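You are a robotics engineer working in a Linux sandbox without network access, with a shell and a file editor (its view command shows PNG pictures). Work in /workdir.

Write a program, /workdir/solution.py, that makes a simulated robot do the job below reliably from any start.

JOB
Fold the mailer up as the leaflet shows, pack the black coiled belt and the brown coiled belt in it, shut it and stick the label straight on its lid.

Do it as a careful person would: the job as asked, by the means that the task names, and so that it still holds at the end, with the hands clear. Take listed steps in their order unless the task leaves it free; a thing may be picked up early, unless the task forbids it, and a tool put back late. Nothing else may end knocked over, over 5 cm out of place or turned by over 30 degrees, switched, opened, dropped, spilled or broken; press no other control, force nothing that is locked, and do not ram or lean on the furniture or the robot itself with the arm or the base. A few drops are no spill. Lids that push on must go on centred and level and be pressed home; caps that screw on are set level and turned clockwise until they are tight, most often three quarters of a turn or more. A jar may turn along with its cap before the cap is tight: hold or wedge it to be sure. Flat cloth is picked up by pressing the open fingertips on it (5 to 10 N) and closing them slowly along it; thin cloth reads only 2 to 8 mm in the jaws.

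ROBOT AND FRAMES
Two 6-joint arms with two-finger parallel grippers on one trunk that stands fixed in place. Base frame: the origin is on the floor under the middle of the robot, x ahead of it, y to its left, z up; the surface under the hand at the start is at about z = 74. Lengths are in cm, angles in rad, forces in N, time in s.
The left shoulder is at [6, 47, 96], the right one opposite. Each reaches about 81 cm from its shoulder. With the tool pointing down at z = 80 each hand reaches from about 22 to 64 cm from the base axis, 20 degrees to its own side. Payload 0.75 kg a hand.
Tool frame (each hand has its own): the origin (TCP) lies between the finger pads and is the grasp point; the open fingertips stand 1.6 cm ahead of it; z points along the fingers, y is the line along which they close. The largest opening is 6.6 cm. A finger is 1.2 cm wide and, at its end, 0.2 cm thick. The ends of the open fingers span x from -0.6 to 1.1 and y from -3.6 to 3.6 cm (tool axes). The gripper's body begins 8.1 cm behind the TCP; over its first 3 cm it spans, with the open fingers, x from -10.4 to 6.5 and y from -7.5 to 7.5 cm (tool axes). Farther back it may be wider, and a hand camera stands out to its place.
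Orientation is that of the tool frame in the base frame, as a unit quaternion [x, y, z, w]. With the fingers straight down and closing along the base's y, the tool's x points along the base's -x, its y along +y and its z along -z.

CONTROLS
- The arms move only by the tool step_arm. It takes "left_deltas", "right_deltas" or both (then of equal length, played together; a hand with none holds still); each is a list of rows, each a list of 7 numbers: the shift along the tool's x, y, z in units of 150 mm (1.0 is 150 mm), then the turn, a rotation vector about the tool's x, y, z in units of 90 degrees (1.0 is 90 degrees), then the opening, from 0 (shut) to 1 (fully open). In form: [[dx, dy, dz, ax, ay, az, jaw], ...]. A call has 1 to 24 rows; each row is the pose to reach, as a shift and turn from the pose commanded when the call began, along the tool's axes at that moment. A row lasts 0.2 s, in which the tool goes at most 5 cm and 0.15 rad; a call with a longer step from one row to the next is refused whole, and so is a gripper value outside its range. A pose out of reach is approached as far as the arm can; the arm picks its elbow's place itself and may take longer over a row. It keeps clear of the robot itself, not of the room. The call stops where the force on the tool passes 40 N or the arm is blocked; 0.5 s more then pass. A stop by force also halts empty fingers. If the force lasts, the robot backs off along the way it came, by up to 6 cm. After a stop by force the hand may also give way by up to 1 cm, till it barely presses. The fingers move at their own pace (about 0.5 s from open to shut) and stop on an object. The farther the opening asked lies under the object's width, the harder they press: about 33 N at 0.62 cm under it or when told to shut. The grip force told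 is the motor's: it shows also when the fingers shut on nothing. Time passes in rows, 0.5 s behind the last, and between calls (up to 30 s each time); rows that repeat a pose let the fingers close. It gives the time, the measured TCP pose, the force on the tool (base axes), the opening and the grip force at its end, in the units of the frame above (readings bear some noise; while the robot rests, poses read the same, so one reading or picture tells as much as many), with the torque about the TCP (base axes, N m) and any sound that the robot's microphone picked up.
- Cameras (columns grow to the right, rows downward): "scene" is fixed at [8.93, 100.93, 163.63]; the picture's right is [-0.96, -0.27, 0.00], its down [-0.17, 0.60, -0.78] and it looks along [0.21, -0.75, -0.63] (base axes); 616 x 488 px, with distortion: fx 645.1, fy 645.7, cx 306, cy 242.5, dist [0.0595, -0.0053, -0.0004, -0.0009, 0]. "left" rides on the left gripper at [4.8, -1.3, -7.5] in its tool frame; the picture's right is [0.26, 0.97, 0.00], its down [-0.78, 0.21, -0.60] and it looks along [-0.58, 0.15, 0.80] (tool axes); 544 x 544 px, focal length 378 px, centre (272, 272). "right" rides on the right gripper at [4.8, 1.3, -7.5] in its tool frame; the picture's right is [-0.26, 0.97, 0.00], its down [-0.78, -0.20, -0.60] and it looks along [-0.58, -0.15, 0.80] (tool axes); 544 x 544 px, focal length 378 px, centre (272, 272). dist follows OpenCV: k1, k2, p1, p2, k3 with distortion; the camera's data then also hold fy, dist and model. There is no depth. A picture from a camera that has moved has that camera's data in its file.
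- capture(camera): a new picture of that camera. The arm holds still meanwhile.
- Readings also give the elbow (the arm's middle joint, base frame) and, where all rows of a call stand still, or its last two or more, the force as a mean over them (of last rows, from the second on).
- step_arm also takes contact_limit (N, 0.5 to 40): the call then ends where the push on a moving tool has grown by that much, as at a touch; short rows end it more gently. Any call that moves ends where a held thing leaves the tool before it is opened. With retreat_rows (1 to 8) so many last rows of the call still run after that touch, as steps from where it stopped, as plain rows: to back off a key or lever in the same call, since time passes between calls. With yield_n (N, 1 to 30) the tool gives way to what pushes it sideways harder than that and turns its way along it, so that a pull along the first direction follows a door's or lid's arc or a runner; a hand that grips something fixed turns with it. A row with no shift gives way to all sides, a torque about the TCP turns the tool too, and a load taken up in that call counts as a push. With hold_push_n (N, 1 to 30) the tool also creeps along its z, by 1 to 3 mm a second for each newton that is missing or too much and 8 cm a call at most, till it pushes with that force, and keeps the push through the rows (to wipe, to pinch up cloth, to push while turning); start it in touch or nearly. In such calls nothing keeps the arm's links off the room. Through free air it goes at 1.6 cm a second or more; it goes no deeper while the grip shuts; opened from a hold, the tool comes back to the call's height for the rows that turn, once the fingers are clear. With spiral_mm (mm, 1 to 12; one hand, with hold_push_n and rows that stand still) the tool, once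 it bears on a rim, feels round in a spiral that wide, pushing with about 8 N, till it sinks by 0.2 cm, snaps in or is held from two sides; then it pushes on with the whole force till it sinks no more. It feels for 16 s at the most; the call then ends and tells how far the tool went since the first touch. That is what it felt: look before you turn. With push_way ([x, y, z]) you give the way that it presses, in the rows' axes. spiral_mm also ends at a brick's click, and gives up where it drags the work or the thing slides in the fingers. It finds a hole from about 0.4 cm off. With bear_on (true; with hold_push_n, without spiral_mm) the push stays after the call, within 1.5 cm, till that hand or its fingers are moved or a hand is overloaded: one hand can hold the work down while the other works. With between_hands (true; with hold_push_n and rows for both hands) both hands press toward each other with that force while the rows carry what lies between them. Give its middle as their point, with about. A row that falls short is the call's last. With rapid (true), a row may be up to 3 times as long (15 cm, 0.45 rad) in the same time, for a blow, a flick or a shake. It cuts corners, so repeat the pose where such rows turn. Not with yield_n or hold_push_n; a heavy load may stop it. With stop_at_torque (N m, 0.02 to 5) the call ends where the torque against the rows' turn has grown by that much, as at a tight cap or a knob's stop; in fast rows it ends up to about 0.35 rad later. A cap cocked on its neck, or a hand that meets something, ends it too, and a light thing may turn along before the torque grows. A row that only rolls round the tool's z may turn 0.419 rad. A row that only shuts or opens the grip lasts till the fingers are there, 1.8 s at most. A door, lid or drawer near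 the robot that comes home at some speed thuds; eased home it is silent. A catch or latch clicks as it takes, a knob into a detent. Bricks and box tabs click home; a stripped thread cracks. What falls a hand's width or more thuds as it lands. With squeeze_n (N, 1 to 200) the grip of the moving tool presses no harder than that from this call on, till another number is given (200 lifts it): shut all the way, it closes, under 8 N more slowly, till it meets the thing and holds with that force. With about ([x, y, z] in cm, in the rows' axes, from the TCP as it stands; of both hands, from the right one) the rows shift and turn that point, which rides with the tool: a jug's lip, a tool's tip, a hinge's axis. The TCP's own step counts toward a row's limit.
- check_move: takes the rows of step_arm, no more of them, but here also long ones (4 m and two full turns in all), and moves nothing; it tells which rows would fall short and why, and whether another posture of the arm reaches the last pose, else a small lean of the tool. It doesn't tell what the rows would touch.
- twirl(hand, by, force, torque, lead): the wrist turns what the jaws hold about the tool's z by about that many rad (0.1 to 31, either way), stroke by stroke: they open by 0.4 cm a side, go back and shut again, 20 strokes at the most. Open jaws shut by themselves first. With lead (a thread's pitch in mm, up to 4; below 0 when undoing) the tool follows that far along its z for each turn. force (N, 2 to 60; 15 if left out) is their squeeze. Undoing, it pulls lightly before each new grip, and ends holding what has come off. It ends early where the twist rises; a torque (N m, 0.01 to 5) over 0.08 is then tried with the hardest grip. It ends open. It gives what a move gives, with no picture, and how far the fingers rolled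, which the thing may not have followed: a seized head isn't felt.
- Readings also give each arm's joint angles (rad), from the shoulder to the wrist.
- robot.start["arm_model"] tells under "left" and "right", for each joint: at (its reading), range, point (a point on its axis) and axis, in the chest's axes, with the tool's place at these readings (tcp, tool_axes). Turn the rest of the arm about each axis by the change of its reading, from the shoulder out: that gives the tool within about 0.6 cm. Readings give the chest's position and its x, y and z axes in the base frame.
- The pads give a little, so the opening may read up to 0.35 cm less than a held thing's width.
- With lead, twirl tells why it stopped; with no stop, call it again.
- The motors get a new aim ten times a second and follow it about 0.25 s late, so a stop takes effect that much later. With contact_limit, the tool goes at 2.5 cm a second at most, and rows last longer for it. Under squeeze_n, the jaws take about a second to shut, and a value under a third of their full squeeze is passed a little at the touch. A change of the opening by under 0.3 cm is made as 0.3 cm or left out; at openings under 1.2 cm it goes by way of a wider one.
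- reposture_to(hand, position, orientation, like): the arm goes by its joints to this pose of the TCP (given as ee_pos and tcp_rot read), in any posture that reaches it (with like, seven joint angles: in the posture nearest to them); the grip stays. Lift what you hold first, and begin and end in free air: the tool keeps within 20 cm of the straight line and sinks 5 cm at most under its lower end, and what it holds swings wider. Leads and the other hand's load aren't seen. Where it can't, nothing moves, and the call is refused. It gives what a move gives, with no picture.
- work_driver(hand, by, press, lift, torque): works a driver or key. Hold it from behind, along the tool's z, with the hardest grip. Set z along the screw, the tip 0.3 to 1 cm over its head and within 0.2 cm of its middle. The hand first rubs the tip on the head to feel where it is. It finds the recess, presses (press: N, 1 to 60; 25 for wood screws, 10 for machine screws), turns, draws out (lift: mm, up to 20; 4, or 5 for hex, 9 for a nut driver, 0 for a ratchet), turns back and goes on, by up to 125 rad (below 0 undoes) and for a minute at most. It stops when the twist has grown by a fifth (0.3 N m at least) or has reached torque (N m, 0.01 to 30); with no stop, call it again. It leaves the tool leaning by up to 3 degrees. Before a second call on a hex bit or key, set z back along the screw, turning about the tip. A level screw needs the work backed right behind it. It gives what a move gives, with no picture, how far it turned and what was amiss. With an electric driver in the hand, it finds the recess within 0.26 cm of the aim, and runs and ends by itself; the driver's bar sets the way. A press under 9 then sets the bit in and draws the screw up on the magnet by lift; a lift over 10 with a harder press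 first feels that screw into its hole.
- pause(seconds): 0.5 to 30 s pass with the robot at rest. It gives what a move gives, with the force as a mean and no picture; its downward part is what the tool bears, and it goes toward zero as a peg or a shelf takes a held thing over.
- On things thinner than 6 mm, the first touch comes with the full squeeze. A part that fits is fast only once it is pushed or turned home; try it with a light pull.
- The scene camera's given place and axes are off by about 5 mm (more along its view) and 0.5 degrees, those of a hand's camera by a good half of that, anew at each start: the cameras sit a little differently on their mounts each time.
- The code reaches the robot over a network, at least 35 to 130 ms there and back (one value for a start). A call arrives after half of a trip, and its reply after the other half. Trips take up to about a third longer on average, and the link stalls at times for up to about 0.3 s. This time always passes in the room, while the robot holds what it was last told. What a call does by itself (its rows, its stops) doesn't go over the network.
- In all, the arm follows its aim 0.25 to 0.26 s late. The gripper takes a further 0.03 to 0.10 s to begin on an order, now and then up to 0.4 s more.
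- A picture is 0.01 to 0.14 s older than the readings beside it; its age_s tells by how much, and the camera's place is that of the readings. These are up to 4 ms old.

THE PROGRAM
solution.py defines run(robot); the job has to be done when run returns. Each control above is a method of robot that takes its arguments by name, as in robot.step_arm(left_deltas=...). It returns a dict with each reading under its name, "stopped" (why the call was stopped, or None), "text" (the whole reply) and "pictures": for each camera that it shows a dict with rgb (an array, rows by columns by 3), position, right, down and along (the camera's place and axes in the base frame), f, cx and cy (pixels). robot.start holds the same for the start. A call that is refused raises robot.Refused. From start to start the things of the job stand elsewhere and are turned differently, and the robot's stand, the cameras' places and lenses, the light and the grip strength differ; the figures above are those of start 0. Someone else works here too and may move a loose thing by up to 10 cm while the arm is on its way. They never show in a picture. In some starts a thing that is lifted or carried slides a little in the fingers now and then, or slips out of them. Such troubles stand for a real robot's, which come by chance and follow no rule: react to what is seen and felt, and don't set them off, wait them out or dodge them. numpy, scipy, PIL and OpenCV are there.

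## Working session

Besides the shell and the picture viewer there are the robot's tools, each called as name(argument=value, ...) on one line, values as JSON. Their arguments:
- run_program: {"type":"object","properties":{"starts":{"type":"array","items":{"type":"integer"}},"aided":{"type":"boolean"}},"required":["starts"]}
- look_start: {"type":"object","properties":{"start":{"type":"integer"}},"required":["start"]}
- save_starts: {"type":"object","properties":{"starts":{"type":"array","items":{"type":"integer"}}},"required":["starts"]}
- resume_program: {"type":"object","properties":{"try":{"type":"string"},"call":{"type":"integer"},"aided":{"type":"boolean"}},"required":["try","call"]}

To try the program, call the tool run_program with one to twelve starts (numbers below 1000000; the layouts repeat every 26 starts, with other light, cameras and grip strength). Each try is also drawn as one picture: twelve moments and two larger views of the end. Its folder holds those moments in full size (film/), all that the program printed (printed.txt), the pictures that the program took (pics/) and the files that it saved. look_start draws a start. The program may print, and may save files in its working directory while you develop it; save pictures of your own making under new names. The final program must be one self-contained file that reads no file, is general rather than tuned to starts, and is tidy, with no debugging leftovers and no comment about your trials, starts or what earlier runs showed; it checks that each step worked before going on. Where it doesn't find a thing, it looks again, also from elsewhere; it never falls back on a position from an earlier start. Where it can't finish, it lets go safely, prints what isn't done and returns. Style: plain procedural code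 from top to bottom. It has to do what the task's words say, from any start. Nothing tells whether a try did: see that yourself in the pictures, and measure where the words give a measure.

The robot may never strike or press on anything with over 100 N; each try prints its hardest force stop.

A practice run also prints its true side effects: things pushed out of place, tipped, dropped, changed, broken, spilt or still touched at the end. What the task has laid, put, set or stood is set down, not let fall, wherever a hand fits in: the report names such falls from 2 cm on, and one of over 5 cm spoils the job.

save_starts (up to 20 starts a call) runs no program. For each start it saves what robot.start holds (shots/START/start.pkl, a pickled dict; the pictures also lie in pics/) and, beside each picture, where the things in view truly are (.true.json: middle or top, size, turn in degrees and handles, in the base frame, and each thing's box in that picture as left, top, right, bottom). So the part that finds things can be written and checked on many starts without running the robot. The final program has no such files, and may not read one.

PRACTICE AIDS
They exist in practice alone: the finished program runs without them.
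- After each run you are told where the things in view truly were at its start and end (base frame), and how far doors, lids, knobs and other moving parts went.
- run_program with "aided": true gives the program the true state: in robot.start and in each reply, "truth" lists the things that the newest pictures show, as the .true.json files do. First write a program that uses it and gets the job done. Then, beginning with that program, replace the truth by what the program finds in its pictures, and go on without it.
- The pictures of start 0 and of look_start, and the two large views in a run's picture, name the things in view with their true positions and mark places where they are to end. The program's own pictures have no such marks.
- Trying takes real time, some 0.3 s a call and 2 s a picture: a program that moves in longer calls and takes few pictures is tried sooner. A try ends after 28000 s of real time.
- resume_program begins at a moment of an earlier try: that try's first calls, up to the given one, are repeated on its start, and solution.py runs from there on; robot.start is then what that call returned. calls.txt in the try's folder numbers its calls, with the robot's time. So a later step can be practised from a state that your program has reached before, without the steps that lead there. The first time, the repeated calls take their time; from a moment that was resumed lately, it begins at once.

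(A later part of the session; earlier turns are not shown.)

run_program(starts=[1001,1002,1003,1004,1005,1006,1007,1008,1009,1010,1011,1012], aided=false)

```text
start 1001: the program ran to its end; ended at 1495 s after 569 calls; force stops 1, the hardest at 40 N; side effects: none; picture: runs/099_start1001/film.png
truly, at the start (base frame, cm): mailer middle [35.5, 10.7, 74.1], turned -108.0 degrees; coiled belt middle [27.7, 33.9, 74.9], turned 91.0 degrees; mailer inside top [35.9, 10.6, 74.3], turned -108.0 degrees; coiled belt middle [63.2, 28.2, 74.9], turned -100.0 degrees; label middle [57.7, -28.1, 81.5], turned -106.0 degrees; coiled belt middle [48.4, 35.8, 74.9], turned -130.0 degrees; mailer right wall top middle [31.0, -3.6, 74.1], turned to -0.0 degrees (shut 90.0, open 0.0); mailer right outer wall middle [32.0, -0.5, 74.1], turned to -0.0 degrees (shut 90.0, open 0.0); mailer right inner wall middle [30.0, -6.7, 74.1], turned to -0.0 degrees (shut 90.0, open 0.0); mailer right front ear middle [24.7, 2.9, 74.1], turned to -0.0 degrees (shut 90.0, open 0.0); mailer left inner wall middle [41.1, 28.2, 74.1], turned to -0.0 degrees (shut 90.0, open 0.0); mailer right back ear middle [39.9, -1.9, 74.1], turned to 0.0 degrees (shut 90.0, open 0.0); mailer left wall top middle [40.1, 25.1, 74.1], turned to -0.0 degrees (shut 90.0, open 0.0); mailer left outer wall middle [39.1, 22.0, 74.1], turned to -0.0 degrees (shut 90.0, open 0.0); mailer front wall middle [27.9, 13.2, 74.1], turned to 0.0 degrees (shut 90.0, open 0.0); mailer left back ear middle [46.4, 18.6, 74.1], turned to 0.0 degrees (shut 90.0, open 0.0)
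truly, at the end (base frame, cm): label middle [41.6, 5.6, 80.0], turned -70.0 degrees; mailer left wall top middle [38.2, 15.7, 80.1], turned to 89.9 degrees (shut 90.0, open 0.0); mailer left outer wall middle [38.0, 16.0, 77.1], turned to 89.5 degrees (shut 90.0, open 0.0); mailer left inner wall middle [38.3, 15.4, 77.2], turned to 89.4 degrees (shut 90.0, open 0.0); mailer left lid wing middle [38.7, 14.7, 77.7], turned to 98.5 degrees (shut 90.0, open 0.0); coiled belt middle [48.4, 35.8, 74.9], turned -130.0 degrees; mailer lid middle [41.0, 7.7, 79.8], turned to 91.5 degrees (shut 90.0, open 0.0); mailer front wall middle [36.1, 5.9, 77.1], turned to 89.2 degrees (shut 90.0, open 0.0); mailer tuck flap middle [36.4, 6.0, 77.0], turned to 88.1 degrees (shut 90.0, open 0.0); mailer back wall middle [45.8, 9.4, 77.1], turned to 91.2 degrees (shut 90.0, open 0.0); label feeder middle [61.9, -29.2, 77.7], turned -106.0 degrees; mailer right wall top middle [43.9, -0.3, 80.0], turned to 94.7 degrees (shut 90.0, open 0.0)
truly, parts that move: mailer right wall top turns from 90 (shut) to 0 (open) degrees: -0 at the start, -0.7 to 99.1 on the way, 94.7 at the end; mailer right outer wall turns from 90 (shut) to 0 (open) degrees: -0 at the start, -11 to 90.5 on the way, 89.6 at the end; mailer right inner wall turns from 90 (shut) to 0 (open) degrees: -0 at the start, -0 to 110.3 on the way, 84.6 at the end; mailer right front ear turns from 90 (shut) to 0 (open) degrees: -0 at the start, -23.1 to 135.3 on the way, 89.4 at the end; mailer left inner wall turns from 90 (shut) to 0 (open) degrees: -0 at the start, -0.4 to 110.5 on the way, 89.4 at the end; mailer right back ear turns from 90 (shut) to 0 (open) degrees: 0 at the start, -17.3 to 151.8 on the way, 89.5 at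 the end; mailer left wall top turns from 90 (shut) to 0 (open) degrees: -0 at the start, -1 to 93.8 on the way, 89.9 at the end; mailer left outer wall turns from 90 (shut) to 0 (open) degrees: -0 at the start, -1.4 to 91 on the way, 89.5 at the end
Trying to lock the left wall: stopped in row 7 (left hand): the force on the tool passed its limit at 40 N (the readings are from after the stop); the commanded pose is now the measured one

start 1002: the program ran to its end; ended at 1692 s after 649 calls; force stops 0; side effects: none; picture: runs/099_start1002/film.png
truly, at the start (base frame, cm): mailer middle [32.5, 7.7, 74.1], turned -115.0 degrees; coiled belt middle [52.5, 46.4, 74.9], turned 90.0 degrees; mailer inside top [32.8, 7.6, 74.3], turned -115.0 degrees; coiled belt middle [53.4, 19.2, 74.9], turned 160.0 degrees; label middle [51.4, -16.2, 81.5], turned -68.0 degrees; mailer right back ear middle [35.2, -5.3, 74.1], turned to 0.0 degrees (shut 90.0, open 0.0); mailer left inner wall middle [40.1, 24.3, 74.1], turned to -0.0 degrees (shut 90.0, open 0.0); mailer right outer wall middle [27.5, -3.0, 74.1], turned to -0.0 degrees (shut 90.0, open 0.0); mailer left wall top middle [38.8, 21.4, 74.1], turned to -0.0 degrees (shut 90.0, open 0.0); mailer right wall top middle [26.2, -6.0, 74.1], turned to -0.0 degrees (shut 90.0, open 0.0); mailer right lid wing middle [42.9, -7.9, 74.1], turned to 0.0 degrees (shut 90.0, open 0.0); mailer left front ear middle [29.7, 20.8, 74.1], turned to -0.0 degrees (shut 90.0, open 0.0); mailer right inner wall middle [24.8, -8.9, 74.1], turned to -0.0 degrees (shut 90.0, open 0.0); mailer left outer wall middle [37.4, 18.5, 74.1], turned to -0.0 degrees (shut 90.0, open 0.0); mailer back wall middle [39.8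, 4.3, 74.1], turned to -0.0 degrees (shut 90.0, open 0.0); coiled belt middle [43.4, 40.8, 74.9], turned -130.0 degrees
truly, at the end (base frame, cm): label middle [41.6, 8.9, 80.0], turned -68.0 degrees; mailer left wall top middle [37.7, 19.0, 80.0], turned to 93.6 degrees (shut 90.0, open 0.0); mailer left outer wall middle [37.6, 19.3, 77.1], turned to 89.5 degrees (shut 90.0, open 0.0); coiled belt middle [43.4, 40.8, 74.9], turned -130.0 degrees; mailer left inner wall middle [37.9, 18.6, 77.1], turned to 85.7 degrees (shut 90.0, open 0.0); mailer left lid wing middle [38.3, 17.9, 77.7], turned to 99.6 degrees (shut 90.0, open 0.0); mailer lid middle [40.9, 11.1, 79.8], turned to 91.5 degrees (shut 90.0, open 0.0); mailer front wall middle [36.0, 9.2, 77.1], turned to 89.2 degrees (shut 90.0, open 0.0); mailer tuck flap middle [36.3, 9.3, 77.0], turned to 88.1 degrees (shut 90.0, open 0.0); mailer back wall middle [45.6, 12.9, 77.1], turned to 91.2 degrees (shut 90.0, open 0.0); mailer right wall top middle [44.0, 3.2, 80.0], turned to 94.7 degrees (shut 90.0, open 0.0); mailer right lid wing middle [43.7, 4.3, 77.7], turned to 99.2 degrees (shut 90.0, open 0.0); label feeder middle [55.4, -14.6, 77.7], turned -68.0 degrees; mailer right inner wall middle [43.9, 3.5, 77.1], turned to 84.6 degrees (shut 90.0, open 0.0); mailer right outer wall middle [44.1, 2.8, 77.1], turned to 89.6 degrees (shut 90.0, open 0.0)
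truly, parts that move: mailer right back ear turns from 90 (shut) to 0 (open) degrees: 0 at the start, -12.3 to 152.8 on the way, 89.5 at the end; mailer left inner wall turns from 90 (shut) to 0 (open) degrees: -0 at the start, -0 to 109.1 on the way, 85.7 at the end; mailer right outer wall turns from 90 (shut) to 0 (open) degrees: -0 at the start, -5.9 to 90.4 on the way, 89.6 at the end; mailer left wall top turns from 90 (shut) to 0 (open) degrees: -0 at the start, -0.7 to 94.9 on the way, 93.6 at the end; mailer right wall top turns from 90 (shut) to 0 (open) degrees: -0 at the start, -0.4 to 98.8 on the way, 94.7 at the end; mailer right lid wing turns from 90 (shut) to 0 (open) degrees: 0 at the start, -2.1 to 167 on the way, 99.2 at the end; mailer left front ear turns from 90 (shut) to 0 (open) degrees: -0 at the start, -27.9 to 141.1 on the way, 89.4 at the end; mailer right inner wall turns from 90 (shut) to 0 (open) degrees: -0 at the start, -0.1 to 109.1 on the way, 84.6 at the end
Trying to pack the brown belt: missed the brown belt
Trying to pack the brown belt: the brown belt has moved

start 1003: the program ran to its end; ended at 1556 s after 592 calls; force stops 0; side effects: none; picture: runs/099_start1003/film.png
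truly, at the start (base frame, cm): mailer middle [29.9, 9.2, 74.1], turned -71.0 degrees; coiled belt middle [27.8, 47.3, 74.9], turned -160.0 degrees; mailer inside top [30.3, 9.3, 74.3], turned -71.0 degrees; coiled belt middle [56.6, 23.1, 74.9], turned 23.0 degrees; label middle [37.6, -23.8, 81.5], turned -61.0 degrees; coiled belt middle [43.4, 40.8, 74.9], turned -130.0 degrees; mailer left lid wing middle [41.9, 23.7, 74.1], turned to 0.0 degrees (shut 90.0, open 0.0); mailer left back ear middle [33.9, 21.9, 74.1], turned to 0.0 degrees (shut 90.0, open 0.0); mailer right front ear middle [25.8, -3.5, 74.1], turned to -0.0 degrees (shut 90.0, open 0.0); mailer right outer wall middle [33.7, -2.0, 74.1], turned to -0.0 degrees (shut 90.0, open 0.0); mailer left inner wall middle [24.0, 26.5, 74.1], turned to -0.0 degrees (shut 90.0, open 0.0); mailer right wall top middle [34.8, -5.1, 74.1], turned to -0.0 degrees (shut 90.0, open 0.0); mailer front wall middle [22.2, 6.6, 74.1], turned to 0.0 degrees (shut 90.0, open 0.0); mailer left wall top middle [25.0, 23.5, 74.1], turned to -0.0 degrees (shut 90.0, open 0.0); mailer right inner wall middle [35.8, -8.1, 74.1], turned to -0.0 degrees (shut 90.0, open 0.0); mailer right back ear middle [40.9, 1.6, 74.1], turned to 0.0 degrees (shut 90.0, open 0.0)
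truly, at the end (base frame, cm): label middle [42.1, 5.4, 80.0], turned -69.0 degrees; mailer left wall top middle [38.2, 15.3, 80.0], turned to 93.4 degrees (shut 90.0, open 0.0); coiled belt middle [43.4, 40.8, 74.9], turned -130.0 degrees; label feeder middle [41.3, -21.7, 77.7], turned -61.0 degrees; mailer left outer wall middle [38.1, 15.6, 77.1], turned to 89.5 degrees (shut 90.0, open 0.0); mailer left inner wall middle [38.3, 15.0, 77.1], turned to 85.9 degrees (shut 90.0, open 0.0); mailer left lid wing middle [38.7, 14.3, 77.7], turned to 98.8 degrees (shut 90.0, open 0.0); mailer lid middle [41.3, 7.4, 79.8], turned to 91.5 degrees (shut 90.0, open 0.0); mailer front wall middle [36.4, 5.5, 77.1], turned to 89.3 degrees (shut 90.0, open 0.0); mailer tuck flap middle [36.7, 5.6, 77.0], turned to 88.1 degrees (shut 90.0, open 0.0); mailer back wall middle [46.0, 9.2, 77.1], turned to 91.2 degrees (shut 90.0, open 0.0)
truly, parts that move: mailer left lid wing turns from 90 (shut) to 0 (open) degrees: 0 at the start, 0 to 166.3 on the way, 98.8 at the end; mailer left back ear turns from 90 (shut) to 0 (open) degrees: 0 at the start, -67.6 to 146 on the way, 89.5 at the end; mailer right front ear turns from 90 (shut) to 0 (open) degrees: -0 at the start, -27.9 to 128.2 on the way, 89.4 at the end; mailer right outer wall turns from 90 (shut) to 0 (open) degrees: -0 at the start, -10.9 to 90.4 on the way, 89.6 at the end; mailer left inner wall turns from 90 (shut) to 0 (open) degrees: -0 at the start, -0 to 110 on the way, 85.9 at the end; mailer right wall top turns from 90 (shut) to 0 (open) degrees: -0 at the start, -0.6 to 99.3 on the way, 94.7 at the end; mailer front wall turns from 90 (shut) to 0 (open) degrees: 0 at the start, 0 to 146.9 on the way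, 89.3 at the end; mailer left wall top turns from 90 (shut) to 0 (open) degrees: -0 at the start, -0.6 to 97.8 on the way, 93.4 at the end

start 1004: the program ran to its end; ended at 1400 s after 531 calls; force stops 0; side effects: none; picture: runs/099_start1004/film.png
truly, at the start (base frame, cm): mailer middle [33.0, -4.0, 74.1], turned -86.0 degrees; coiled belt middle [28.6, 34.5, 74.9], turned 44.0 degrees; mailer inside top [33.4, -4.0, 74.3], turned -86.0 degrees; coiled belt middle [37.9, 41.9, 74.9], turned 134.0 degrees; label middle [45.4, -30.7, 81.5], turned -123.0 degrees; coiled belt middle [43.4, 30.8, 74.9], turned -130.0 degrees; mailer left inner wall middle [31.8, 14.2, 74.1], turned to -0.0 degrees (shut 90.0, open 0.0); mailer left wall top middle [32.0, 11.0, 74.1], turned to -0.0 degrees (shut 90.0, open 0.0); mailer left back ear middle [40.3, 7.2, 74.1], turned to 0.0 degrees (shut 90.0, open 0.0); mailer left outer wall middle [32.3, 7.8, 74.1], turned to -0.0 degrees (shut 90.0, open 0.0); mailer left lid wing middle [48.4, 6.8, 74.1], turned to 0.0 degrees (shut 90.0, open 0.0); mailer front wall middle [25.0, -4.5, 74.1], turned to 0.0 degrees (shut 90.0, open 0.0); mailer left front ear middle [24.4, 6.2, 74.1], turned to -0.0 degrees (shut 90.0, open 0.0); mailer right front ear middle [25.7, -15.2, 74.1], turned to -0.0 degrees (shut 90.0, open 0.0); mailer right outer wall middle [33.8, -15.8, 74.1], turned to -0.0 degrees (shut 90.0, open 0.0); mailer right wall top middle [34.0, -19.1, 74.1], turned to -0.0 degrees (shut 90.0, open 0.0)
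truly, at the end (base frame, cm): label middle [42.1, 5.9, 80.0], turned -73.0 degrees; mailer left wall top middle [38.9, 16.3, 80.0], turned to 93.1 degrees (shut 90.0, open 0.0); coiled belt middle [43.4, 30.8, 74.9], turned -130.0 degrees; label feeder middle [49.0, -33.0, 77.7], turned -123.0 degrees; mailer left outer wall middle [38.8, 16.6, 77.1], turned to 89.5 degrees (shut 90.0, open 0.0); mailer left inner wall middle [39.0, 15.9, 77.1], turned to 86.2 degrees (shut 90.0, open 0.0); mailer left lid wing middle [39.3, 15.2, 77.7], turned to 98.7 degrees (shut 90.0, open 0.0); mailer lid middle [41.3, 8.1, 79.8], turned to 91.5 degrees (shut 90.0, open 0.0); mailer front wall middle [36.3, 6.7, 77.1], turned to 89.3 degrees (shut 90.0, open 0.0); mailer tuck flap middle [36.5, 6.7, 77.0], turned to 88.1 degrees (shut 90.0, open 0.0); mailer back wall middle [46.1, 9.5, 77.1], turned to 91.2 degrees (shut 90.0, open 0.0); floor fan vanes middle [37.6, 77.2, 99.0], turned to 0.0 degrees (shut 0.0, open 180.0); mailer right wall top middle [43.6, -0.1, 80.0], turned to 94.4 degrees (shut 90.0, open 0.0)
truly, parts that move: mailer left inner wall turns from 90 (shut) to 0 (open) degrees: -0 at the start, -0 to 110.4 on the way, 86.2 at the end; mailer left wall top turns from 90 (shut) to 0 (open) degrees: -0 at the start, -0.1 to 95.6 on the way, 93.1 at the end; mailer left back ear turns from 90 (shut) to 0 (open) degrees: 0 at the start, -69 to 146.3 on the way, 89.5 at the end; mailer left outer wall turns from 90 (shut) to 0 (open) degrees: -0 at the start, -1.1 to 90.8 on the way, 89.5 at the end; mailer left lid wing turns from 90 (shut) to 0 (open) degrees: 0 at the start, 0 to 166 on the way, 98.7 at the end; mailer front wall turns from 90 (shut) to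 0 (open) degrees: 0 at the start, 0 to 144.7 on the way, 89.3 at the end; mailer left front ear turns from 90 (shut) to 0 (open) degrees: -0 at the start, -23.3 to 143.4 on the way, 89.4 at the end; mailer right front ear turns from 90 (shut) to 0 (open) degrees: -0 at the start, -23.3 to 135.4 on the way, 89.4 at the end

start 1005: the program ran to its end; ended at 1436 s after 551 calls; force stops 0; side effects: none; picture: runs/099_start1005/film.png
truly, at the start (base frame, cm): mailer middle [37.1, 8.1, 74.1], turned -119.0 degrees; coiled belt middle [60.0, 22.9, 74.9], turned 76.0 degrees; mailer inside top [37.4, 7.9, 74.3], turned -119.0 degrees; coiled belt middle [52.8, 40.4, 74.9], turned 120.0 degrees; label middle [32.7, -28.8, 81.5], turned -76.0 degrees; mailer left front ear middle [35.2, 21.3, 74.1], turned to -0.0 degrees (shut 90.0, open 0.0); mailer left outer wall middle [42.7, 18.4, 74.1], turned to -0.0 degrees (shut 90.0, open 0.0); mailer left wall top middle [44.3, 21.3, 74.1], turned to -0.0 degrees (shut 90.0, open 0.0); mailer left inner wall middle [45.8, 24.1, 74.1], turned to -0.0 degrees (shut 90.0, open 0.0); mailer right wall top middle [29.8, -5.2, 74.1], turned to -0.0 degrees (shut 90.0, open 0.0); mailer right outer wall middle [31.4, -2.3, 74.1], turned to -0.0 degrees (shut 90.0, open 0.0); mailer right inner wall middle [28.3, -8.0, 74.1], turned to -0.0 degrees (shut 90.0, open 0.0); mailer front wall middle [30.0, 11.9, 74.1], turned to 0.0 degrees (shut 90.0, open 0.0); mailer right front ear middle [24.9, 2.4, 74.1], turned to -0.0 degrees (shut 90.0, open 0.0); mailer right back ear middle [38.9, -5.2, 74.1], turned to 0.0 degrees (shut 90.0, open 0.0); mailer left back ear middle [49.2, 13.7, 74.1], turned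 to 0.0 degrees (shut 90.0, open 0.0)
truly, at the end (base frame, cm): label middle [41.5, 5.4, 80.0], turned -76.0 degrees; label feeder middle [36.8, -27.7, 77.7], turned -76.0 degrees; mailer left wall top middle [38.8, 15.8, 80.0], turned to 93.5 degrees (shut 90.0, open 0.0); mailer left outer wall middle [38.8, 16.2, 77.1], turned to 89.5 degrees (shut 90.0, open 0.0); mailer left inner wall middle [38.9, 15.5, 77.1], turned to 85.8 degrees (shut 90.0, open 0.0); mailer left lid wing middle [39.2, 14.8, 77.7], turned to 96.0 degrees (shut 90.0, open 0.0); mailer lid middle [40.9, 7.6, 79.8], turned to 91.5 degrees (shut 90.0, open 0.0); mailer front wall middle [35.8, 6.3, 77.1], turned to 89.2 degrees (shut 90.0, open 0.0); mailer tuck flap middle [36.1, 6.4, 77.0], turned to 88.1 degrees (shut 90.0, open 0.0); mailer back wall middle [45.8, 8.8, 77.1], turned to 91.2 degrees (shut 90.0, open 0.0); mailer right wall top middle [42.9, -0.7, 80.0], turned to 94.7 degrees (shut 90.0, open 0.0)
truly, parts that move: mailer left front ear turns from 90 (shut) to 0 (open) degrees: -0 at the start, -21.3 to 139.8 on the way, 89.4 at the end; mailer left outer wall turns from 90 (shut) to 0 (open) degrees: -0 at the start, -1.2 to 90.6 on the way, 89.5 at the end; mailer left wall top turns from 90 (shut) to 0 (open) degrees: -0 at the start, -0.2 to 94.9 on the way, 93.5 at the end; mailer left inner wall turns from 90 (shut) to 0 (open) degrees: -0 at the start, -0 to 110.1 on the way, 85.8 at the end; mailer right wall top turns from 90 (shut) to 0 (open) degrees: -0 at the start, -0.4 to 98.9 on the way, 94.7 at the end; mailer right outer wall turns from 90 (shut) to 0 (open) degrees: -0 at the start, -10.8 to 90.4 on the way, 89.6 at the end; mailer right inner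 wall turns from 90 (shut) to 0 (open) degrees: -0 at the start, -0.3 to 109.4 on the way, 84.6 at the end; mailer front wall turns from 90 (shut) to 0 (open) degrees: 0 at the start, 0 to 144 on the way, 89.2 at the end

start 1006: the program ran to its end; ended at 1463 s after 561 calls; force stops 0; side effects: none; picture: runs/099_start1006/film.png
truly, at the start (base frame, cm): mailer middle [33.5, 2.5, 74.1], turned -117.0 degrees; coiled belt middle [32.3, 29.9, 74.9], turned 158.0 degrees; mailer inside top [33.9, 2.3, 74.3], turned -117.0 degrees; coiled belt middle [44.1, 48.6, 74.9], turned -51.0 degrees; label middle [54.1, -31.8, 81.5], turned -80.0 degrees; mailer right back ear middle [35.8, -10.7, 74.1], turned to 0.0 degrees (shut 90.0, open 0.0); mailer right outer wall middle [28.2, -8.1, 74.1], turned to -0.0 degrees (shut 90.0, open 0.0); mailer back wall middle [40.8, -1.2, 74.1], turned to -0.0 degrees (shut 90.0, open 0.0); mailer right wall top middle [26.8, -11.0, 74.1], turned to -0.0 degrees (shut 90.0, open 0.0); mailer right lid wing middle [43.5, -13.6, 74.1], turned to 0.0 degrees (shut 90.0, open 0.0); mailer right inner wall middle [25.3, -13.9, 74.1], turned to -0.0 degrees (shut 90.0, open 0.0); mailer right front ear middle [21.6, -3.6, 74.1], turned to -0.0 degrees (shut 90.0, open 0.0); mailer lid middle [47.9, -4.7, 74.1], turned to -0.0 degrees (shut 90.0, open 0.0); coiled belt middle [43.4, 35.8, 74.9], turned -130.0 degrees; mailer front wall middle [26.3, 6.1, 74.1], turned to 0.0 degrees (shut 90.0, open 0.0); mailer left back ear middle [45.5, 8.5, 74.1], turned to 0.0 degrees (shut 90.0, open 0.0)
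truly, at the end (base frame, cm): label middle [43.3, 5.7, 80.0], turned -67.0 degrees; coiled belt middle [43.4, 35.8, 74.9], turned -130.0 degrees; mailer left wall top middle [39.2, 15.8, 80.0], turned to 93.0 degrees (shut 90.0, open 0.0); mailer left outer wall middle [39.1, 16.2, 77.1], turned to 89.5 degrees (shut 90.0, open 0.0); mailer left inner wall middle [39.4, 15.5, 77.1], turned to 86.3 degrees (shut 90.0, open 0.0); mailer left lid wing middle [39.8, 14.8, 77.7], turned to 99.1 degrees (shut 90.0, open 0.0); mailer lid middle [42.4, 8.0, 79.8], turned to 91.5 degrees (shut 90.0, open 0.0); label feeder middle [58.3, -31.0, 77.7], turned -80.0 degrees; mailer front wall middle [37.6, 6.0, 77.1], turned to 89.2 degrees (shut 90.0, open 0.0); mailer tuck flap middle [37.9, 6.1, 77.0], turned to 88.1 degrees (shut 90.0, open 0.0); mailer back wall middle [47.1, 9.8, 77.1], turned to 91.2 degrees (shut 90.0, open 0.0)
truly, parts that move: mailer right back ear turns from 90 (shut) to 0 (open) degrees: 0 at the start, -17.7 to 151.1 on the way, 89.5 at the end; mailer right outer wall turns from 90 (shut) to 0 (open) degrees: -0 at the start, -11.6 to 90.5 on the way, 89.6 at the end; mailer back wall turns from 90 (shut) to 0 (open) degrees: -0 at the start, -0 to 144 on the way, 91.2 at the end; mailer right wall top turns from 90 (shut) to 0 (open) degrees: -0 at the start, -0.8 to 99.8 on the way, 94.7 at the end; mailer right lid wing turns from 90 (shut) to 0 (open) degrees: 0 at the start, -0.2 to 166.8 on the way, 99.2 at the end; mailer right inner wall turns from 90 (shut) to 0 (open) degrees: -0 at the start, -0 to 110 on the way, 84.5 at the end; mailer right front ear turns from 90 (shut) to 0 (open) degrees: -0 at the start, -21.4 to 140.6 on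 the way, 89.4 at the end; mailer lid turns from 90 (shut) to 0 (open) degrees: -0 at the start, -9 to 91.5 on the way, 91.5 at the end
Trying to pack the black belt: the black belt has moved

start 1007: the program ran to its end; ended at 1495 s after 565 calls; force stops 0; side effects: none; picture: runs/099_start1007/film.png
truly, at the start (base frame, cm): mailer middle [35.6, 20.2, 74.1], turned -107.0 degrees; coiled belt middle [63.9, 28.4, 74.9], turned -149.0 degrees; mailer inside top [36.0, 20.1, 74.3], turned -107.0 degrees; coiled belt middle [64.4, 38.3, 74.9], turned 26.0 degrees; label middle [49.4, -21.5, 81.5], turned -126.0 degrees; mailer right inner wall middle [30.2, 2.7, 74.1], turned to -0.0 degrees (shut 90.0, open 0.0); mailer right wall top middle [31.2, 5.8, 74.1], turned to -0.0 degrees (shut 90.0, open 0.0); mailer right outer wall middle [32.1, 8.9, 74.1], turned to -0.0 degrees (shut 90.0, open 0.0); mailer right front ear middle [24.8, 12.3, 74.1], turned to -0.0 degrees (shut 90.0, open 0.0); mailer right back ear middle [40.0, 7.6, 74.1], turned to 0.0 degrees (shut 90.0, open 0.0); mailer right lid wing middle [48.1, 6.1, 74.1], turned to 0.0 degrees (shut 90.0, open 0.0); mailer left front ear middle [31.1, 32.8, 74.1], turned to -0.0 degrees (shut 90.0, open 0.0); mailer front wall middle [27.9, 22.6, 74.1], turned to 0.0 degrees (shut 90.0, open 0.0); mailer back wall middle [43.3, 17.8, 74.1], turned to -0.0 degrees (shut 90.0, open 0.0); mailer left outer wall middle [39.0, 31.5, 74.1], turned to -0.0 degrees (shut 90.0, open 0.0); mailer left wall top middle [40.0, 34.6, 74.1], turned to -0.0 degrees (shut 90.0, open 0.0)
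truly, at the end (base frame, cm): label middle [40.3, 6.5, 80.0], turned -73.0 degrees; mailer left wall top middle [37.3, 16.8, 80.0], turned to 90.6 degrees (shut 90.0, open 0.0); mailer left outer wall middle [37.2, 17.1, 77.1], turned to 89.5 degrees (shut 90.0, open 0.0); mailer left inner wall middle [37.4, 16.4, 77.2], turned to 88.7 degrees (shut 90.0, open 0.0); mailer left lid wing middle [37.8, 15.7, 77.7], turned to 97.7 degrees (shut 90.0, open 0.0); coiled belt middle [48.4, 40.8, 74.9], turned -130.0 degrees; mailer lid middle [39.9, 8.6, 79.8], turned to 91.5 degrees (shut 90.0, open 0.0); label feeder middle [52.9, -24.0, 77.7], turned -126.0 degrees; mailer front wall middle [34.9, 7.1, 77.1], turned to 89.3 degrees (shut 90.0, open 0.0); mailer tuck flap middle [35.2, 7.2, 77.0], turned to 88.1 degrees (shut 90.0, open 0.0); mailer back wall middle [44.7, 10.1, 77.1], turned to 91.2 degrees (shut 90.0, open 0.0); mailer right wall top middle [42.3, 0.5, 80.0], turned to 94.7 degrees (shut 90.0, open 0.0)
truly, parts that move: mailer right inner wall turns from 90 (shut) to 0 (open) degrees: -0 at the start, -0 to 110.3 on the way, 84.6 at the end; mailer right wall top turns from 90 (shut) to 0 (open) degrees: -0 at the start, -0.5 to 99.1 on the way, 94.7 at the end; mailer right outer wall turns from 90 (shut) to 0 (open) degrees: -0 at the start, -10.4 to 90.5 on the way, 89.6 at the end; mailer right front ear turns from 90 (shut) to 0 (open) degrees: -0 at the start, -25.2 to 139.9 on the way, 89.4 at the end; mailer right back ear turns from 90 (shut) to 0 (open) degrees: 0 at the start, -16.7 to 155.7 on the way, 89.5 at the end; mailer right lid wing turns from 90 (shut) to 0 (open) degrees: 0 at the start, -2.4 to 166.7 on the way, 99 at the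 end; mailer left front ear turns from 90 (shut) to 0 (open) degrees: -0 at the start, -25.2 to 138.2 on the way, 89.4 at the end; mailer front wall turns from 90 (shut) to 0 (open) degrees: 0 at the start, 0 to 145.4 on the way, 89.3 at the end

start 1008: the program ran to its end; ended at 1390 s after 530 calls; force stops 0; side effects: none; picture: runs/099_start1008/film.png
truly, at the start (base frame, cm): mailer middle [33.8, 1.6, 74.1], turned -84.0 degrees; coiled belt middle [61.7, 25.5, 74.9], turned -159.0 degrees; mailer inside top [34.2, 1.7, 74.3], turned -84.0 degrees; coiled belt middle [31.9, 36.9, 74.9], turned 130.0 degrees; label middle [37.5, -29.2, 81.5], turned -101.0 degrees; mailer right outer wall middle [35.0, -10.1, 74.1], turned to -0.0 degrees (shut 90.0, open 0.0); mailer right wall top middle [35.3, -13.4, 74.1], turned to -0.0 degrees (shut 90.0, open 0.0); mailer right back ear middle [42.8, -8.3, 74.1], turned to 0.0 degrees (shut 90.0, open 0.0); mailer right front ear middle [26.9, -9.9, 74.1], turned to -0.0 degrees (shut 90.0, open 0.0); mailer back wall middle [41.9, 2.4, 74.1], turned to -0.0 degrees (shut 90.0, open 0.0); mailer front wall middle [25.8, 0.8, 74.1], turned to 0.0 degrees (shut 90.0, open 0.0); mailer right inner wall middle [35.6, -16.6, 74.1], turned to -0.0 degrees (shut 90.0, open 0.0); mailer right lid wing middle [50.8, -6.6, 74.1], turned to 0.0 degrees (shut 90.0, open 0.0); mailer lid middle [49.8, 3.2, 74.1], turned to -0.0 degrees (shut 90.0, open 0.0); mailer left outer wall middle [32.6, 13.4, 74.1], turned to -0.0 degrees (shut 90.0, open 0.0); mailer left back ear middle [40.7, 13.1, 74.1], turned to 0.0 degrees (shut 90.0, open 0.0)
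truly, at the end (base frame, cm): label middle [42.4, 6.8, 80.0], turned -78.0 degrees; label feeder middle [41.7, -30.0, 77.7], turned -101.0 degrees; mailer left wall top middle [40.1, 17.2, 80.0], turned to 92.2 degrees (shut 90.0, open 0.0); mailer left outer wall middle [40.0, 17.5, 77.1], turned to 89.5 degrees (shut 90.0, open 0.0); mailer left inner wall middle [40.1, 16.8, 77.2], turned to 87.1 degrees (shut 90.0, open 0.0); mailer left lid wing middle [40.4, 16.2, 77.7], turned to 97.2 degrees (shut 90.0, open 0.0); coiled belt middle [48.4, 30.8, 74.9], turned -130.0 degrees; mailer lid middle [41.9, 8.9, 79.8], turned to 91.5 degrees (shut 90.0, open 0.0); mailer front wall middle [36.7, 7.8, 77.1], turned to 89.3 degrees (shut 90.0, open 0.0); mailer tuck flap middle [37.0, 7.9, 77.0], turned to 88.1 degrees (shut 90.0, open 0.0); mailer back wall middle [46.8, 9.9, 77.1], turned to 91.2 degrees (shut 90.0, open 0.0); floor fan vanes middle [42.6, 77.2, 99.0], turned to 0.0 degrees (shut 0.0, open 180.0); mailer right wall top middle [43.6, 0.5, 80.0], turned to 94.8 degrees (shut 90.0, open 0.0)
truly, parts that move: mailer right outer wall turns from 90 (shut) to 0 (open) degrees: -0 at the start, -11.9 to 90.4 on the way, 89.6 at the end; mailer right wall top turns from 90 (shut) to 0 (open) degrees: -0 at the start, -0.6 to 99.4 on the way, 94.8 at the end; mailer right back ear turns from 90 (shut) to 0 (open) degrees: 0 at the start, -17.7 to 152.3 on the way, 89.5 at the end; mailer right front ear turns from 90 (shut) to 0 (open) degrees: -0 at the start, -25.7 to 134.4 on the way, 89.4 at the end; mailer back wall turns from 90 (shut) to 0 (open) degrees: -0 at the start, -0 to 144 on the way, 91.2 at the end; mailer front wall turns from 90 (shut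) to 0 (open) degrees: 0 at the start, 0 to 145.6 on the way, 89.3 at the end; mailer right inner wall turns from 90 (shut) to 0 (open) degrees: -0 at the start, -0 to 109.5 on the way, 84.5 at the end; mailer right lid wing turns from 90 (shut) to 0 (open) degrees: 0 at the start, -1 to 167.8 on the way, 99.7 at the end

start 1009: the program ran to its end; ended at 1945 s after 734 calls; force stops 0; side effects: none; picture: runs/099_start1009/film.png
truly, at the start (base frame, cm): mailer middle [25.0, 6.2, 74.1], turned -115.0 degrees; coiled belt middle [30.2, 31.7, 74.9], turned -88.0 degrees; mailer inside top [25.3, 6.1, 74.3], turned -115.0 degrees; coiled belt middle [48.4, 23.8, 74.9], turned -45.0 degrees; label middle [40.9, -19.2, 81.5], turned -113.0 degrees; mailer right lid wing middle [35.4, -9.4, 74.1], turned to 0.0 degrees (shut 90.0, open 0.0); mailer right back ear middle [27.7, -6.8, 74.1], turned to 0.0 degrees (shut 90.0, open 0.0); mailer lid middle [39.5, -0.5, 74.1], turned to -0.0 degrees (shut 90.0, open 0.0); mailer back wall middle [32.3, 2.8, 74.1], turned to -0.0 degrees (shut 90.0, open 0.0); label feeder middle [44.9, -20.9, 77.7], turned -113.0 degrees; mailer tuck flap middle [46.4, -3.6, 74.1], turned to -0.0 degrees (shut 90.0, open 0.0); mailer right outer wall middle [20.0, -4.5, 74.1], turned to -0.0 degrees (shut 90.0, open 0.0); mailer right wall top middle [18.6, -7.5, 74.1], turned to -0.0 degrees (shut 90.0, open 0.0); mailer left lid wing middle [43.7, 8.5, 74.1], turned to 0.0 degrees (shut 90.0, open 0.0); mailer right inner wall middle [17.3, -10.4, 74.1], turned to -0.0 degrees (shut 90.0, open 0.0); mailer left inner wall middle [32.6, 22.8, 74.1], turned to -0.0 degrees (shut 90.0, open 0.0)
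truly, at the end (base frame, cm): mailer middle [41.4, 9.2, 74.1], turned -73.0 degrees; label middle [42.2, 7.4, 80.9], turned -72.0 degrees; coiled belt middle [38.4, 40.8, 74.9], turned -130.0 degrees; mailer left wall top middle [38.9, 17.4, 80.0], turned to 91.0 degrees (shut 90.0, open 0.0); mailer left lid wing middle [39.0, 16.2, 78.6], turned to 98.7 degrees (shut 90.0, open 0.0); mailer left outer wall middle [38.8, 17.7, 77.1], turned to 89.5 degrees (shut 90.0, open 0.0); mailer left inner wall middle [39.0, 17.0, 77.2], turned to 88.3 degrees (shut 90.0, open 0.0); label feeder middle [44.9, -20.9, 77.7], turned -113.0 degrees; mailer lid middle [41.4, 9.3, 80.7], turned to 81.3 degrees (shut 90.0, open 0.0); mailer tuck flap middle [36.7, 7.8, 78.8], turned to 97.2 degrees (shut 90.0, open 0.0); mailer front wall middle [36.4, 7.7, 77.1], turned to 89.2 degrees (shut 90.0, open 0.0); mailer back wall middle [46.2, 10.7, 77.1], turned to 91.1 degrees (shut 90.0, open 0.0); mailer right wall top middle [43.9, 1.1, 80.0], turned to 94.7 degrees (shut 90.0, open 0.0)
truly, parts that move: mailer right lid wing turns from 90 (shut) to 0 (open) degrees: 0 at the start, -0.4 to 167.2 on the way, 114.8 at the end; mailer right back ear turns from 90 (shut) to 0 (open) degrees: 0 at the start, -17.8 to 152.4 on the way, 89.5 at the end; mailer lid turns from 90 (shut) to 0 (open) degrees: -0 at the start, -10.8 to 81.3 on the way, 81.3 at the end; mailer back wall turns from 90 (shut) to 0 (open) degrees: -0 at the start, -0 to 102.4 on the way, 91.1 at the end; mailer tuck flap turns from 90 (shut) to 0 (open) degrees: -0 at the start, -0 to 117.2 on the way, 97.2 at the end; mailer right outer wall turns from 90 (shut) to 0 (open) degrees: -0 at the start, -10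 to 90.4 on the way, 89.6 at the end; mailer right wall top turns from 90 (shut) to 0 (open) degrees: -0 at the start, -0.4 to 99.3 on the way, 94.7 at the end; mailer left lid wing turns from 90 (shut) to 0 (open) degrees: 0 at the start, 0 to 166.3 on the way, 98.7 at the end
Trying to lock the left wall: lift side wall did not work
Trying to pack the brown belt: missed the brown belt
Trying to pack the brown belt: the brown belt has moved

start 1010: the program ran to its end; ended at 1464 s after 600 calls; force stops 0; side effects: none; picture: runs/099_start1010/film.png
truly, at the start (base frame, cm): mailer middle [35.8, 5.5, 74.1], turned -59.0 degrees; coiled belt middle [27.1, 32.4, 74.9], turned -81.0 degrees; mailer inside top [36.2, 5.7, 74.3], turned -59.0 degrees; coiled belt middle [55.5, 34.0, 74.9], turned 162.0 degrees; label middle [29.9, -32.8, 81.5], turned -90.0 degrees; mailer front wall middle [28.9, 1.2, 74.1], turned to 0.0 degrees (shut 90.0, open 0.0); mailer right front ear middle [34.6, -7.9, 74.1], turned to -0.0 degrees (shut 90.0, open 0.0); coiled belt middle [43.4, 35.8, 74.9], turned -130.0 degrees; mailer left lid wing middle [44.4, 22.2, 74.1], turned to 0.0 degrees (shut 90.0, open 0.0); mailer right outer wall middle [42.0, -4.6, 74.1], turned to -0.0 degrees (shut 90.0, open 0.0); mailer left back ear middle [37.0, 18.8, 74.1], turned to 0.0 degrees (shut 90.0, open 0.0); mailer left front ear middle [23.4, 10.5, 74.1], turned to -0.0 degrees (shut 90.0, open 0.0); mailer right wall top middle [43.7, -7.4, 74.1], turned to -0.0 degrees (shut 90.0, open 0.0); mailer left inner wall middle [26.3, 21.1, 74.1], turned to -0.0 degrees (shut 90.0, open 0.0); mailer right inner wall middle [45.4, -10.1, 74.1], turned to -0.0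 degrees (shut 90.0, open 0.0); mailer left wall top middle [28.0, 18.3, 74.1], turned to -0.0 degrees (shut 90.0, open 0.0)
truly, at the end (base frame, cm): label middle [42.3, 5.7, 80.0], turned -68.0 degrees; label feeder middle [34.2, -32.8, 77.7], turned -90.0 degrees; coiled belt middle [43.4, 35.8, 74.9], turned -130.0 degrees; mailer left wall top middle [38.7, 15.5, 80.1], turned to 89.6 degrees (shut 90.0, open 0.0); mailer left outer wall middle [38.6, 15.8, 77.1], turned to 89.5 degrees (shut 90.0, open 0.0); mailer left lid wing middle [39.3, 14.5, 77.7], turned to 98.7 degrees (shut 90.0, open 0.0); mailer lid middle [41.8, 7.6, 79.8], turned to 91.5 degrees (shut 90.0, open 0.0); mailer front wall middle [37.0, 5.7, 77.1], turned to 89.2 degrees (shut 90.0, open 0.0); mailer tuck flap middle [37.2, 5.8, 77.0], turned to 88.1 degrees (shut 90.0, open 0.0); mailer back wall middle [46.6, 9.4, 77.1], turned to 91.2 degrees (shut 90.0, open 0.0)
truly, parts that move: mailer front wall turns from 90 (shut) to 0 (open) degrees: 0 at the start, 0 to 145.3 on the way, 89.2 at the end; mailer right front ear turns from 90 (shut) to 0 (open) degrees: -0 at the start, -24.6 to 133.3 on the way, 89.4 at the end; mailer left lid wing turns from 90 (shut) to 0 (open) degrees: 0 at the start, 0 to 166.2 on the way, 98.7 at the end; mailer right outer wall turns from 90 (shut) to 0 (open) degrees: -0 at the start, -11.4 to 90.4 on the way, 89.6 at the end; mailer left back ear turns from 90 (shut) to 0 (open) degrees: 0 at the start, -67.1 to 146 on the way, 89.5 at the end; mailer left front ear turns from 90 (shut) to 0 (open) degrees: -0 at the start, -24.6 to 139.5 on the way, 89.4 at the end; mailer right wall top turns from 90 (shut) to 0 (open) degrees: -0 at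 the start, -0.4 to 99.2 on the way, 94.8 at the end; mailer left inner wall turns from 90 (shut) to 0 (open) degrees: -0 at the start, -0.2 to 110 on the way, 89.7 at the end
Trying to find the things: the label or a belt is not seen

start 1011: the program ran to its end; ended at 1366 s after 529 calls; force stops 0; side effects: none; picture: runs/099_start1011/film.png
truly, at the start (base frame, cm): mailer middle [33.1, 8.4, 74.1], turned -89.0 degrees; coiled belt middle [63.9, 22.3, 74.9], turned -74.0 degrees; mailer inside top [33.5, 8.4, 74.3], turned -89.0 degrees; coiled belt middle [46.9, 26.3, 74.9], turned -61.0 degrees; label middle [49.8, -27.4, 81.5], turned -73.0 degrees; mailer right wall top middle [33.3, -6.7, 74.1], turned to -0.0 degrees (shut 90.0, open 0.0); mailer right outer wall middle [33.3, -3.4, 74.1], turned to -0.0 degrees (shut 90.0, open 0.0); mailer right inner wall middle [33.4, -9.9, 74.1], turned to -0.0 degrees (shut 90.0, open 0.0); mailer right back ear middle [41.2, -2.3, 74.1], turned to 0.0 degrees (shut 90.0, open 0.0); mailer right front ear middle [25.3, -2.5, 74.1], turned to -0.0 degrees (shut 90.0, open 0.0); mailer left wall top middle [32.9, 23.5, 74.1], turned to -0.0 degrees (shut 90.0, open 0.0); mailer left outer wall middle [32.9, 20.2, 74.1], turned to -0.0 degrees (shut 90.0, open 0.0); mailer left inner wall middle [32.8, 26.6, 74.1], turned to -0.0 degrees (shut 90.0, open 0.0); mailer left back ear middle [40.9, 19.2, 74.1], turned to 0.0 degrees (shut 90.0, open 0.0); mailer left front ear middle [25.0, 19.0, 74.1], turned to -0.0 degrees (shut 90.0, open 0.0); mailer right lid wing middle [49.3, -1.2, 74.1], turned to 0.0 degrees (shut 90.0, open 0.0)
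truly, at the end (base frame, cm): label middle [42.6, 6.3, 80.0], turned -73.0 degrees; mailer left wall top middle [39.5, 16.7, 80.1], turned to 89.8 degrees (shut 90.0, open 0.0); mailer left outer wall middle [39.4, 17.0, 77.1], turned to 89.5 degrees (shut 90.0, open 0.0); mailer left lid wing middle [40.0, 15.7, 77.7], turned to 96.7 degrees (shut 90.0, open 0.0); coiled belt middle [48.4, 35.8, 74.9], turned -130.0 degrees; label feeder middle [53.9, -26.2, 77.7], turned -73.0 degrees; mailer lid middle [42.0, 8.5, 79.8], turned to 91.5 degrees (shut 90.0, open 0.0); mailer front wall middle [37.0, 7.0, 77.1], turned to 89.3 degrees (shut 90.0, open 0.0); mailer tuck flap middle [37.3, 7.1, 77.0], turned to 88.1 degrees (shut 90.0, open 0.0); mailer back wall middle [46.8, 9.9, 77.1], turned to 91.2 degrees (shut 90.0, open 0.0)
truly, parts that move: mailer right wall top turns from 90 (shut) to 0 (open) degrees: -0 at the start, -0.7 to 99.6 on the way, 94.8 at the end; mailer right outer wall turns from 90 (shut) to 0 (open) degrees: -0 at the start, -11.5 to 90.5 on the way, 89.6 at the end; mailer right inner wall turns from 90 (shut) to 0 (open) degrees: -0 at the start, -0 to 110.7 on the way, 84.5 at the end; mailer right back ear turns from 90 (shut) to 0 (open) degrees: 0 at the start, -18.3 to 154.1 on the way, 89.5 at the end; mailer right front ear turns from 90 (shut) to 0 (open) degrees: -0 at the start, -23.2 to 135.2 on the way, 89.4 at the end; mailer left wall top turns from 90 (shut) to 0 (open) degrees: -0 at the start, -0.6 to 94.8 on the way, 89.8 at the end; mailer left outer wall turns from 90 (shut) to 0 (open) degrees: -0 at the start, -0.6 to 91 on the way, 89.5 at the end; mailer left inner wall turns from 90 (shut) to 0 (open) degrees: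 -0 at the start, -0.2 to 110 on the way, 89.5 at the end

start 1012: the program ran to its end; ended at 1690 s after 651 calls; force stops 0; side effects: none; picture: runs/099_start1012/film.png
truly, at the start (base frame, cm): mailer middle [31.6, 7.8, 74.1], turned -72.0 degrees; coiled belt middle [34.2, 46.2, 74.9], turned -89.0 degrees; mailer inside top [32.0, 7.9, 74.3], turned -72.0 degrees; coiled belt middle [29.7, 36.5, 74.9], turned 74.0 degrees; mailer front wall middle [23.9, 5.3, 74.1], turned to 0.0 degrees (shut 90.0, open 0.0); mailer right front ear middle [27.2, -4.9, 74.1], turned to -0.0 degrees (shut 90.0, open 0.0); mailer right outer wall middle [35.2, -3.5, 74.1], turned to -0.0 degrees (shut 90.0, open 0.0); mailer right wall top middle [36.1, -6.6, 74.1], turned to -0.0 degrees (shut 90.0, open 0.0); mailer right back ear middle [42.4, -0.1, 74.1], turned to 0.0 degrees (shut 90.0, open 0.0); mailer back wall middle [39.3, 10.2, 74.1], turned to -0.0 degrees (shut 90.0, open 0.0); mailer right inner wall middle [37.1, -9.7, 74.1], turned to -0.0 degrees (shut 90.0, open 0.0); mailer left front ear middle [20.8, 15.6, 74.1], turned to -0.0 degrees (shut 90.0, open 0.0); mailer left outer wall middle [28.0, 19.0, 74.1], turned to -0.0 degrees (shut 90.0, open 0.0); mailer left back ear middle [35.9, 20.4, 74.1], turned to 0.0 degrees (shut 90.0, open 0.0); mailer left wall top middle [27.0, 22.1, 74.1], turned to -0.0 degrees (shut 90.0, open 0.0); mailer right lid wing middle [49.9, 3.2, 74.1], turned to 0.0 degrees (shut 90.0, open 0.0)
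truly, at the end (base frame, cm): label middle [41.4, 8.0, 80.0], turned -70.0 degrees; label feeder middle [41.4, -28.9, 77.7], turned -89.0 degrees; mailer left wall top middle [37.6, 17.8, 80.1], turned to 89.7 degrees (shut 90.0, open 0.0); coiled belt middle [43.4, 40.8, 74.9], turned -130.0 degrees; mailer left outer wall middle [37.5, 18.1, 77.1], turned to 89.5 degrees (shut 90.0, open 0.0); mailer left lid wing middle [38.1, 16.8, 77.7], turned to 99.1 degrees (shut 90.0, open 0.0); mailer lid middle [40.6, 9.8, 79.8], turned to 91.5 degrees (shut 90.0, open 0.0); mailer front wall middle [35.7, 8.0, 77.1], turned to 89.3 degrees (shut 90.0, open 0.0); mailer tuck flap middle [36.0, 8.1, 77.0], turned to 88.1 degrees (shut 90.0, open 0.0); mailer back wall middle [45.3, 11.6, 77.1], turned to 91.2 degrees (shut 90.0, open 0.0); mailer right wall top middle [43.5, 1.8, 80.0], turned to 94.8 degrees (shut 90.0, open 0.0); mailer right inner wall middle [43.4, 2.2, 77.1], turned to 84.5 degrees (shut 90.0, open 0.0)
truly, parts that move: mailer front wall turns from 90 (shut) to 0 (open) degrees: 0 at the start, 0 to 144.6 on the way, 89.3 at the end; mailer right front ear turns from 90 (shut) to 0 (open) degrees: -0 at the start, -23 to 134.2 on the way, 89.4 at the end; mailer right outer wall turns from 90 (shut) to 0 (open) degrees: -0 at the start, -11.6 to 90.5 on the way, 89.6 at the end; mailer right wall top turns from 90 (shut) to 0 (open) degrees: -0 at the start, -0.7 to 99.7 on the way, 94.8 at the end; mailer right back ear turns from 90 (shut) to 0 (open) degrees: 0 at the start, -18.3 to 152 on the way, 89.5 at the end; mailer back wall turns from 90 (shut) to 0 (open) degrees: -0 at the start, -0 to 101.9 on the way, 91.2 at the end; mailer right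 inner wall turns from 90 (shut) to 0 (open) degrees: -0 at the start, -0 to 109.2 on the way, 84.5 at the end; mailer left front ear turns from 90 (shut) to 0 (open) degrees: -0 at the start, -23 to 143 on the way, 89.4 at the end
Trying to lock the left wall: lift side wall did not work
Trying to pack the brown belt: missed the brown belt
Trying to pack the brown belt: the brown belt has moved
```

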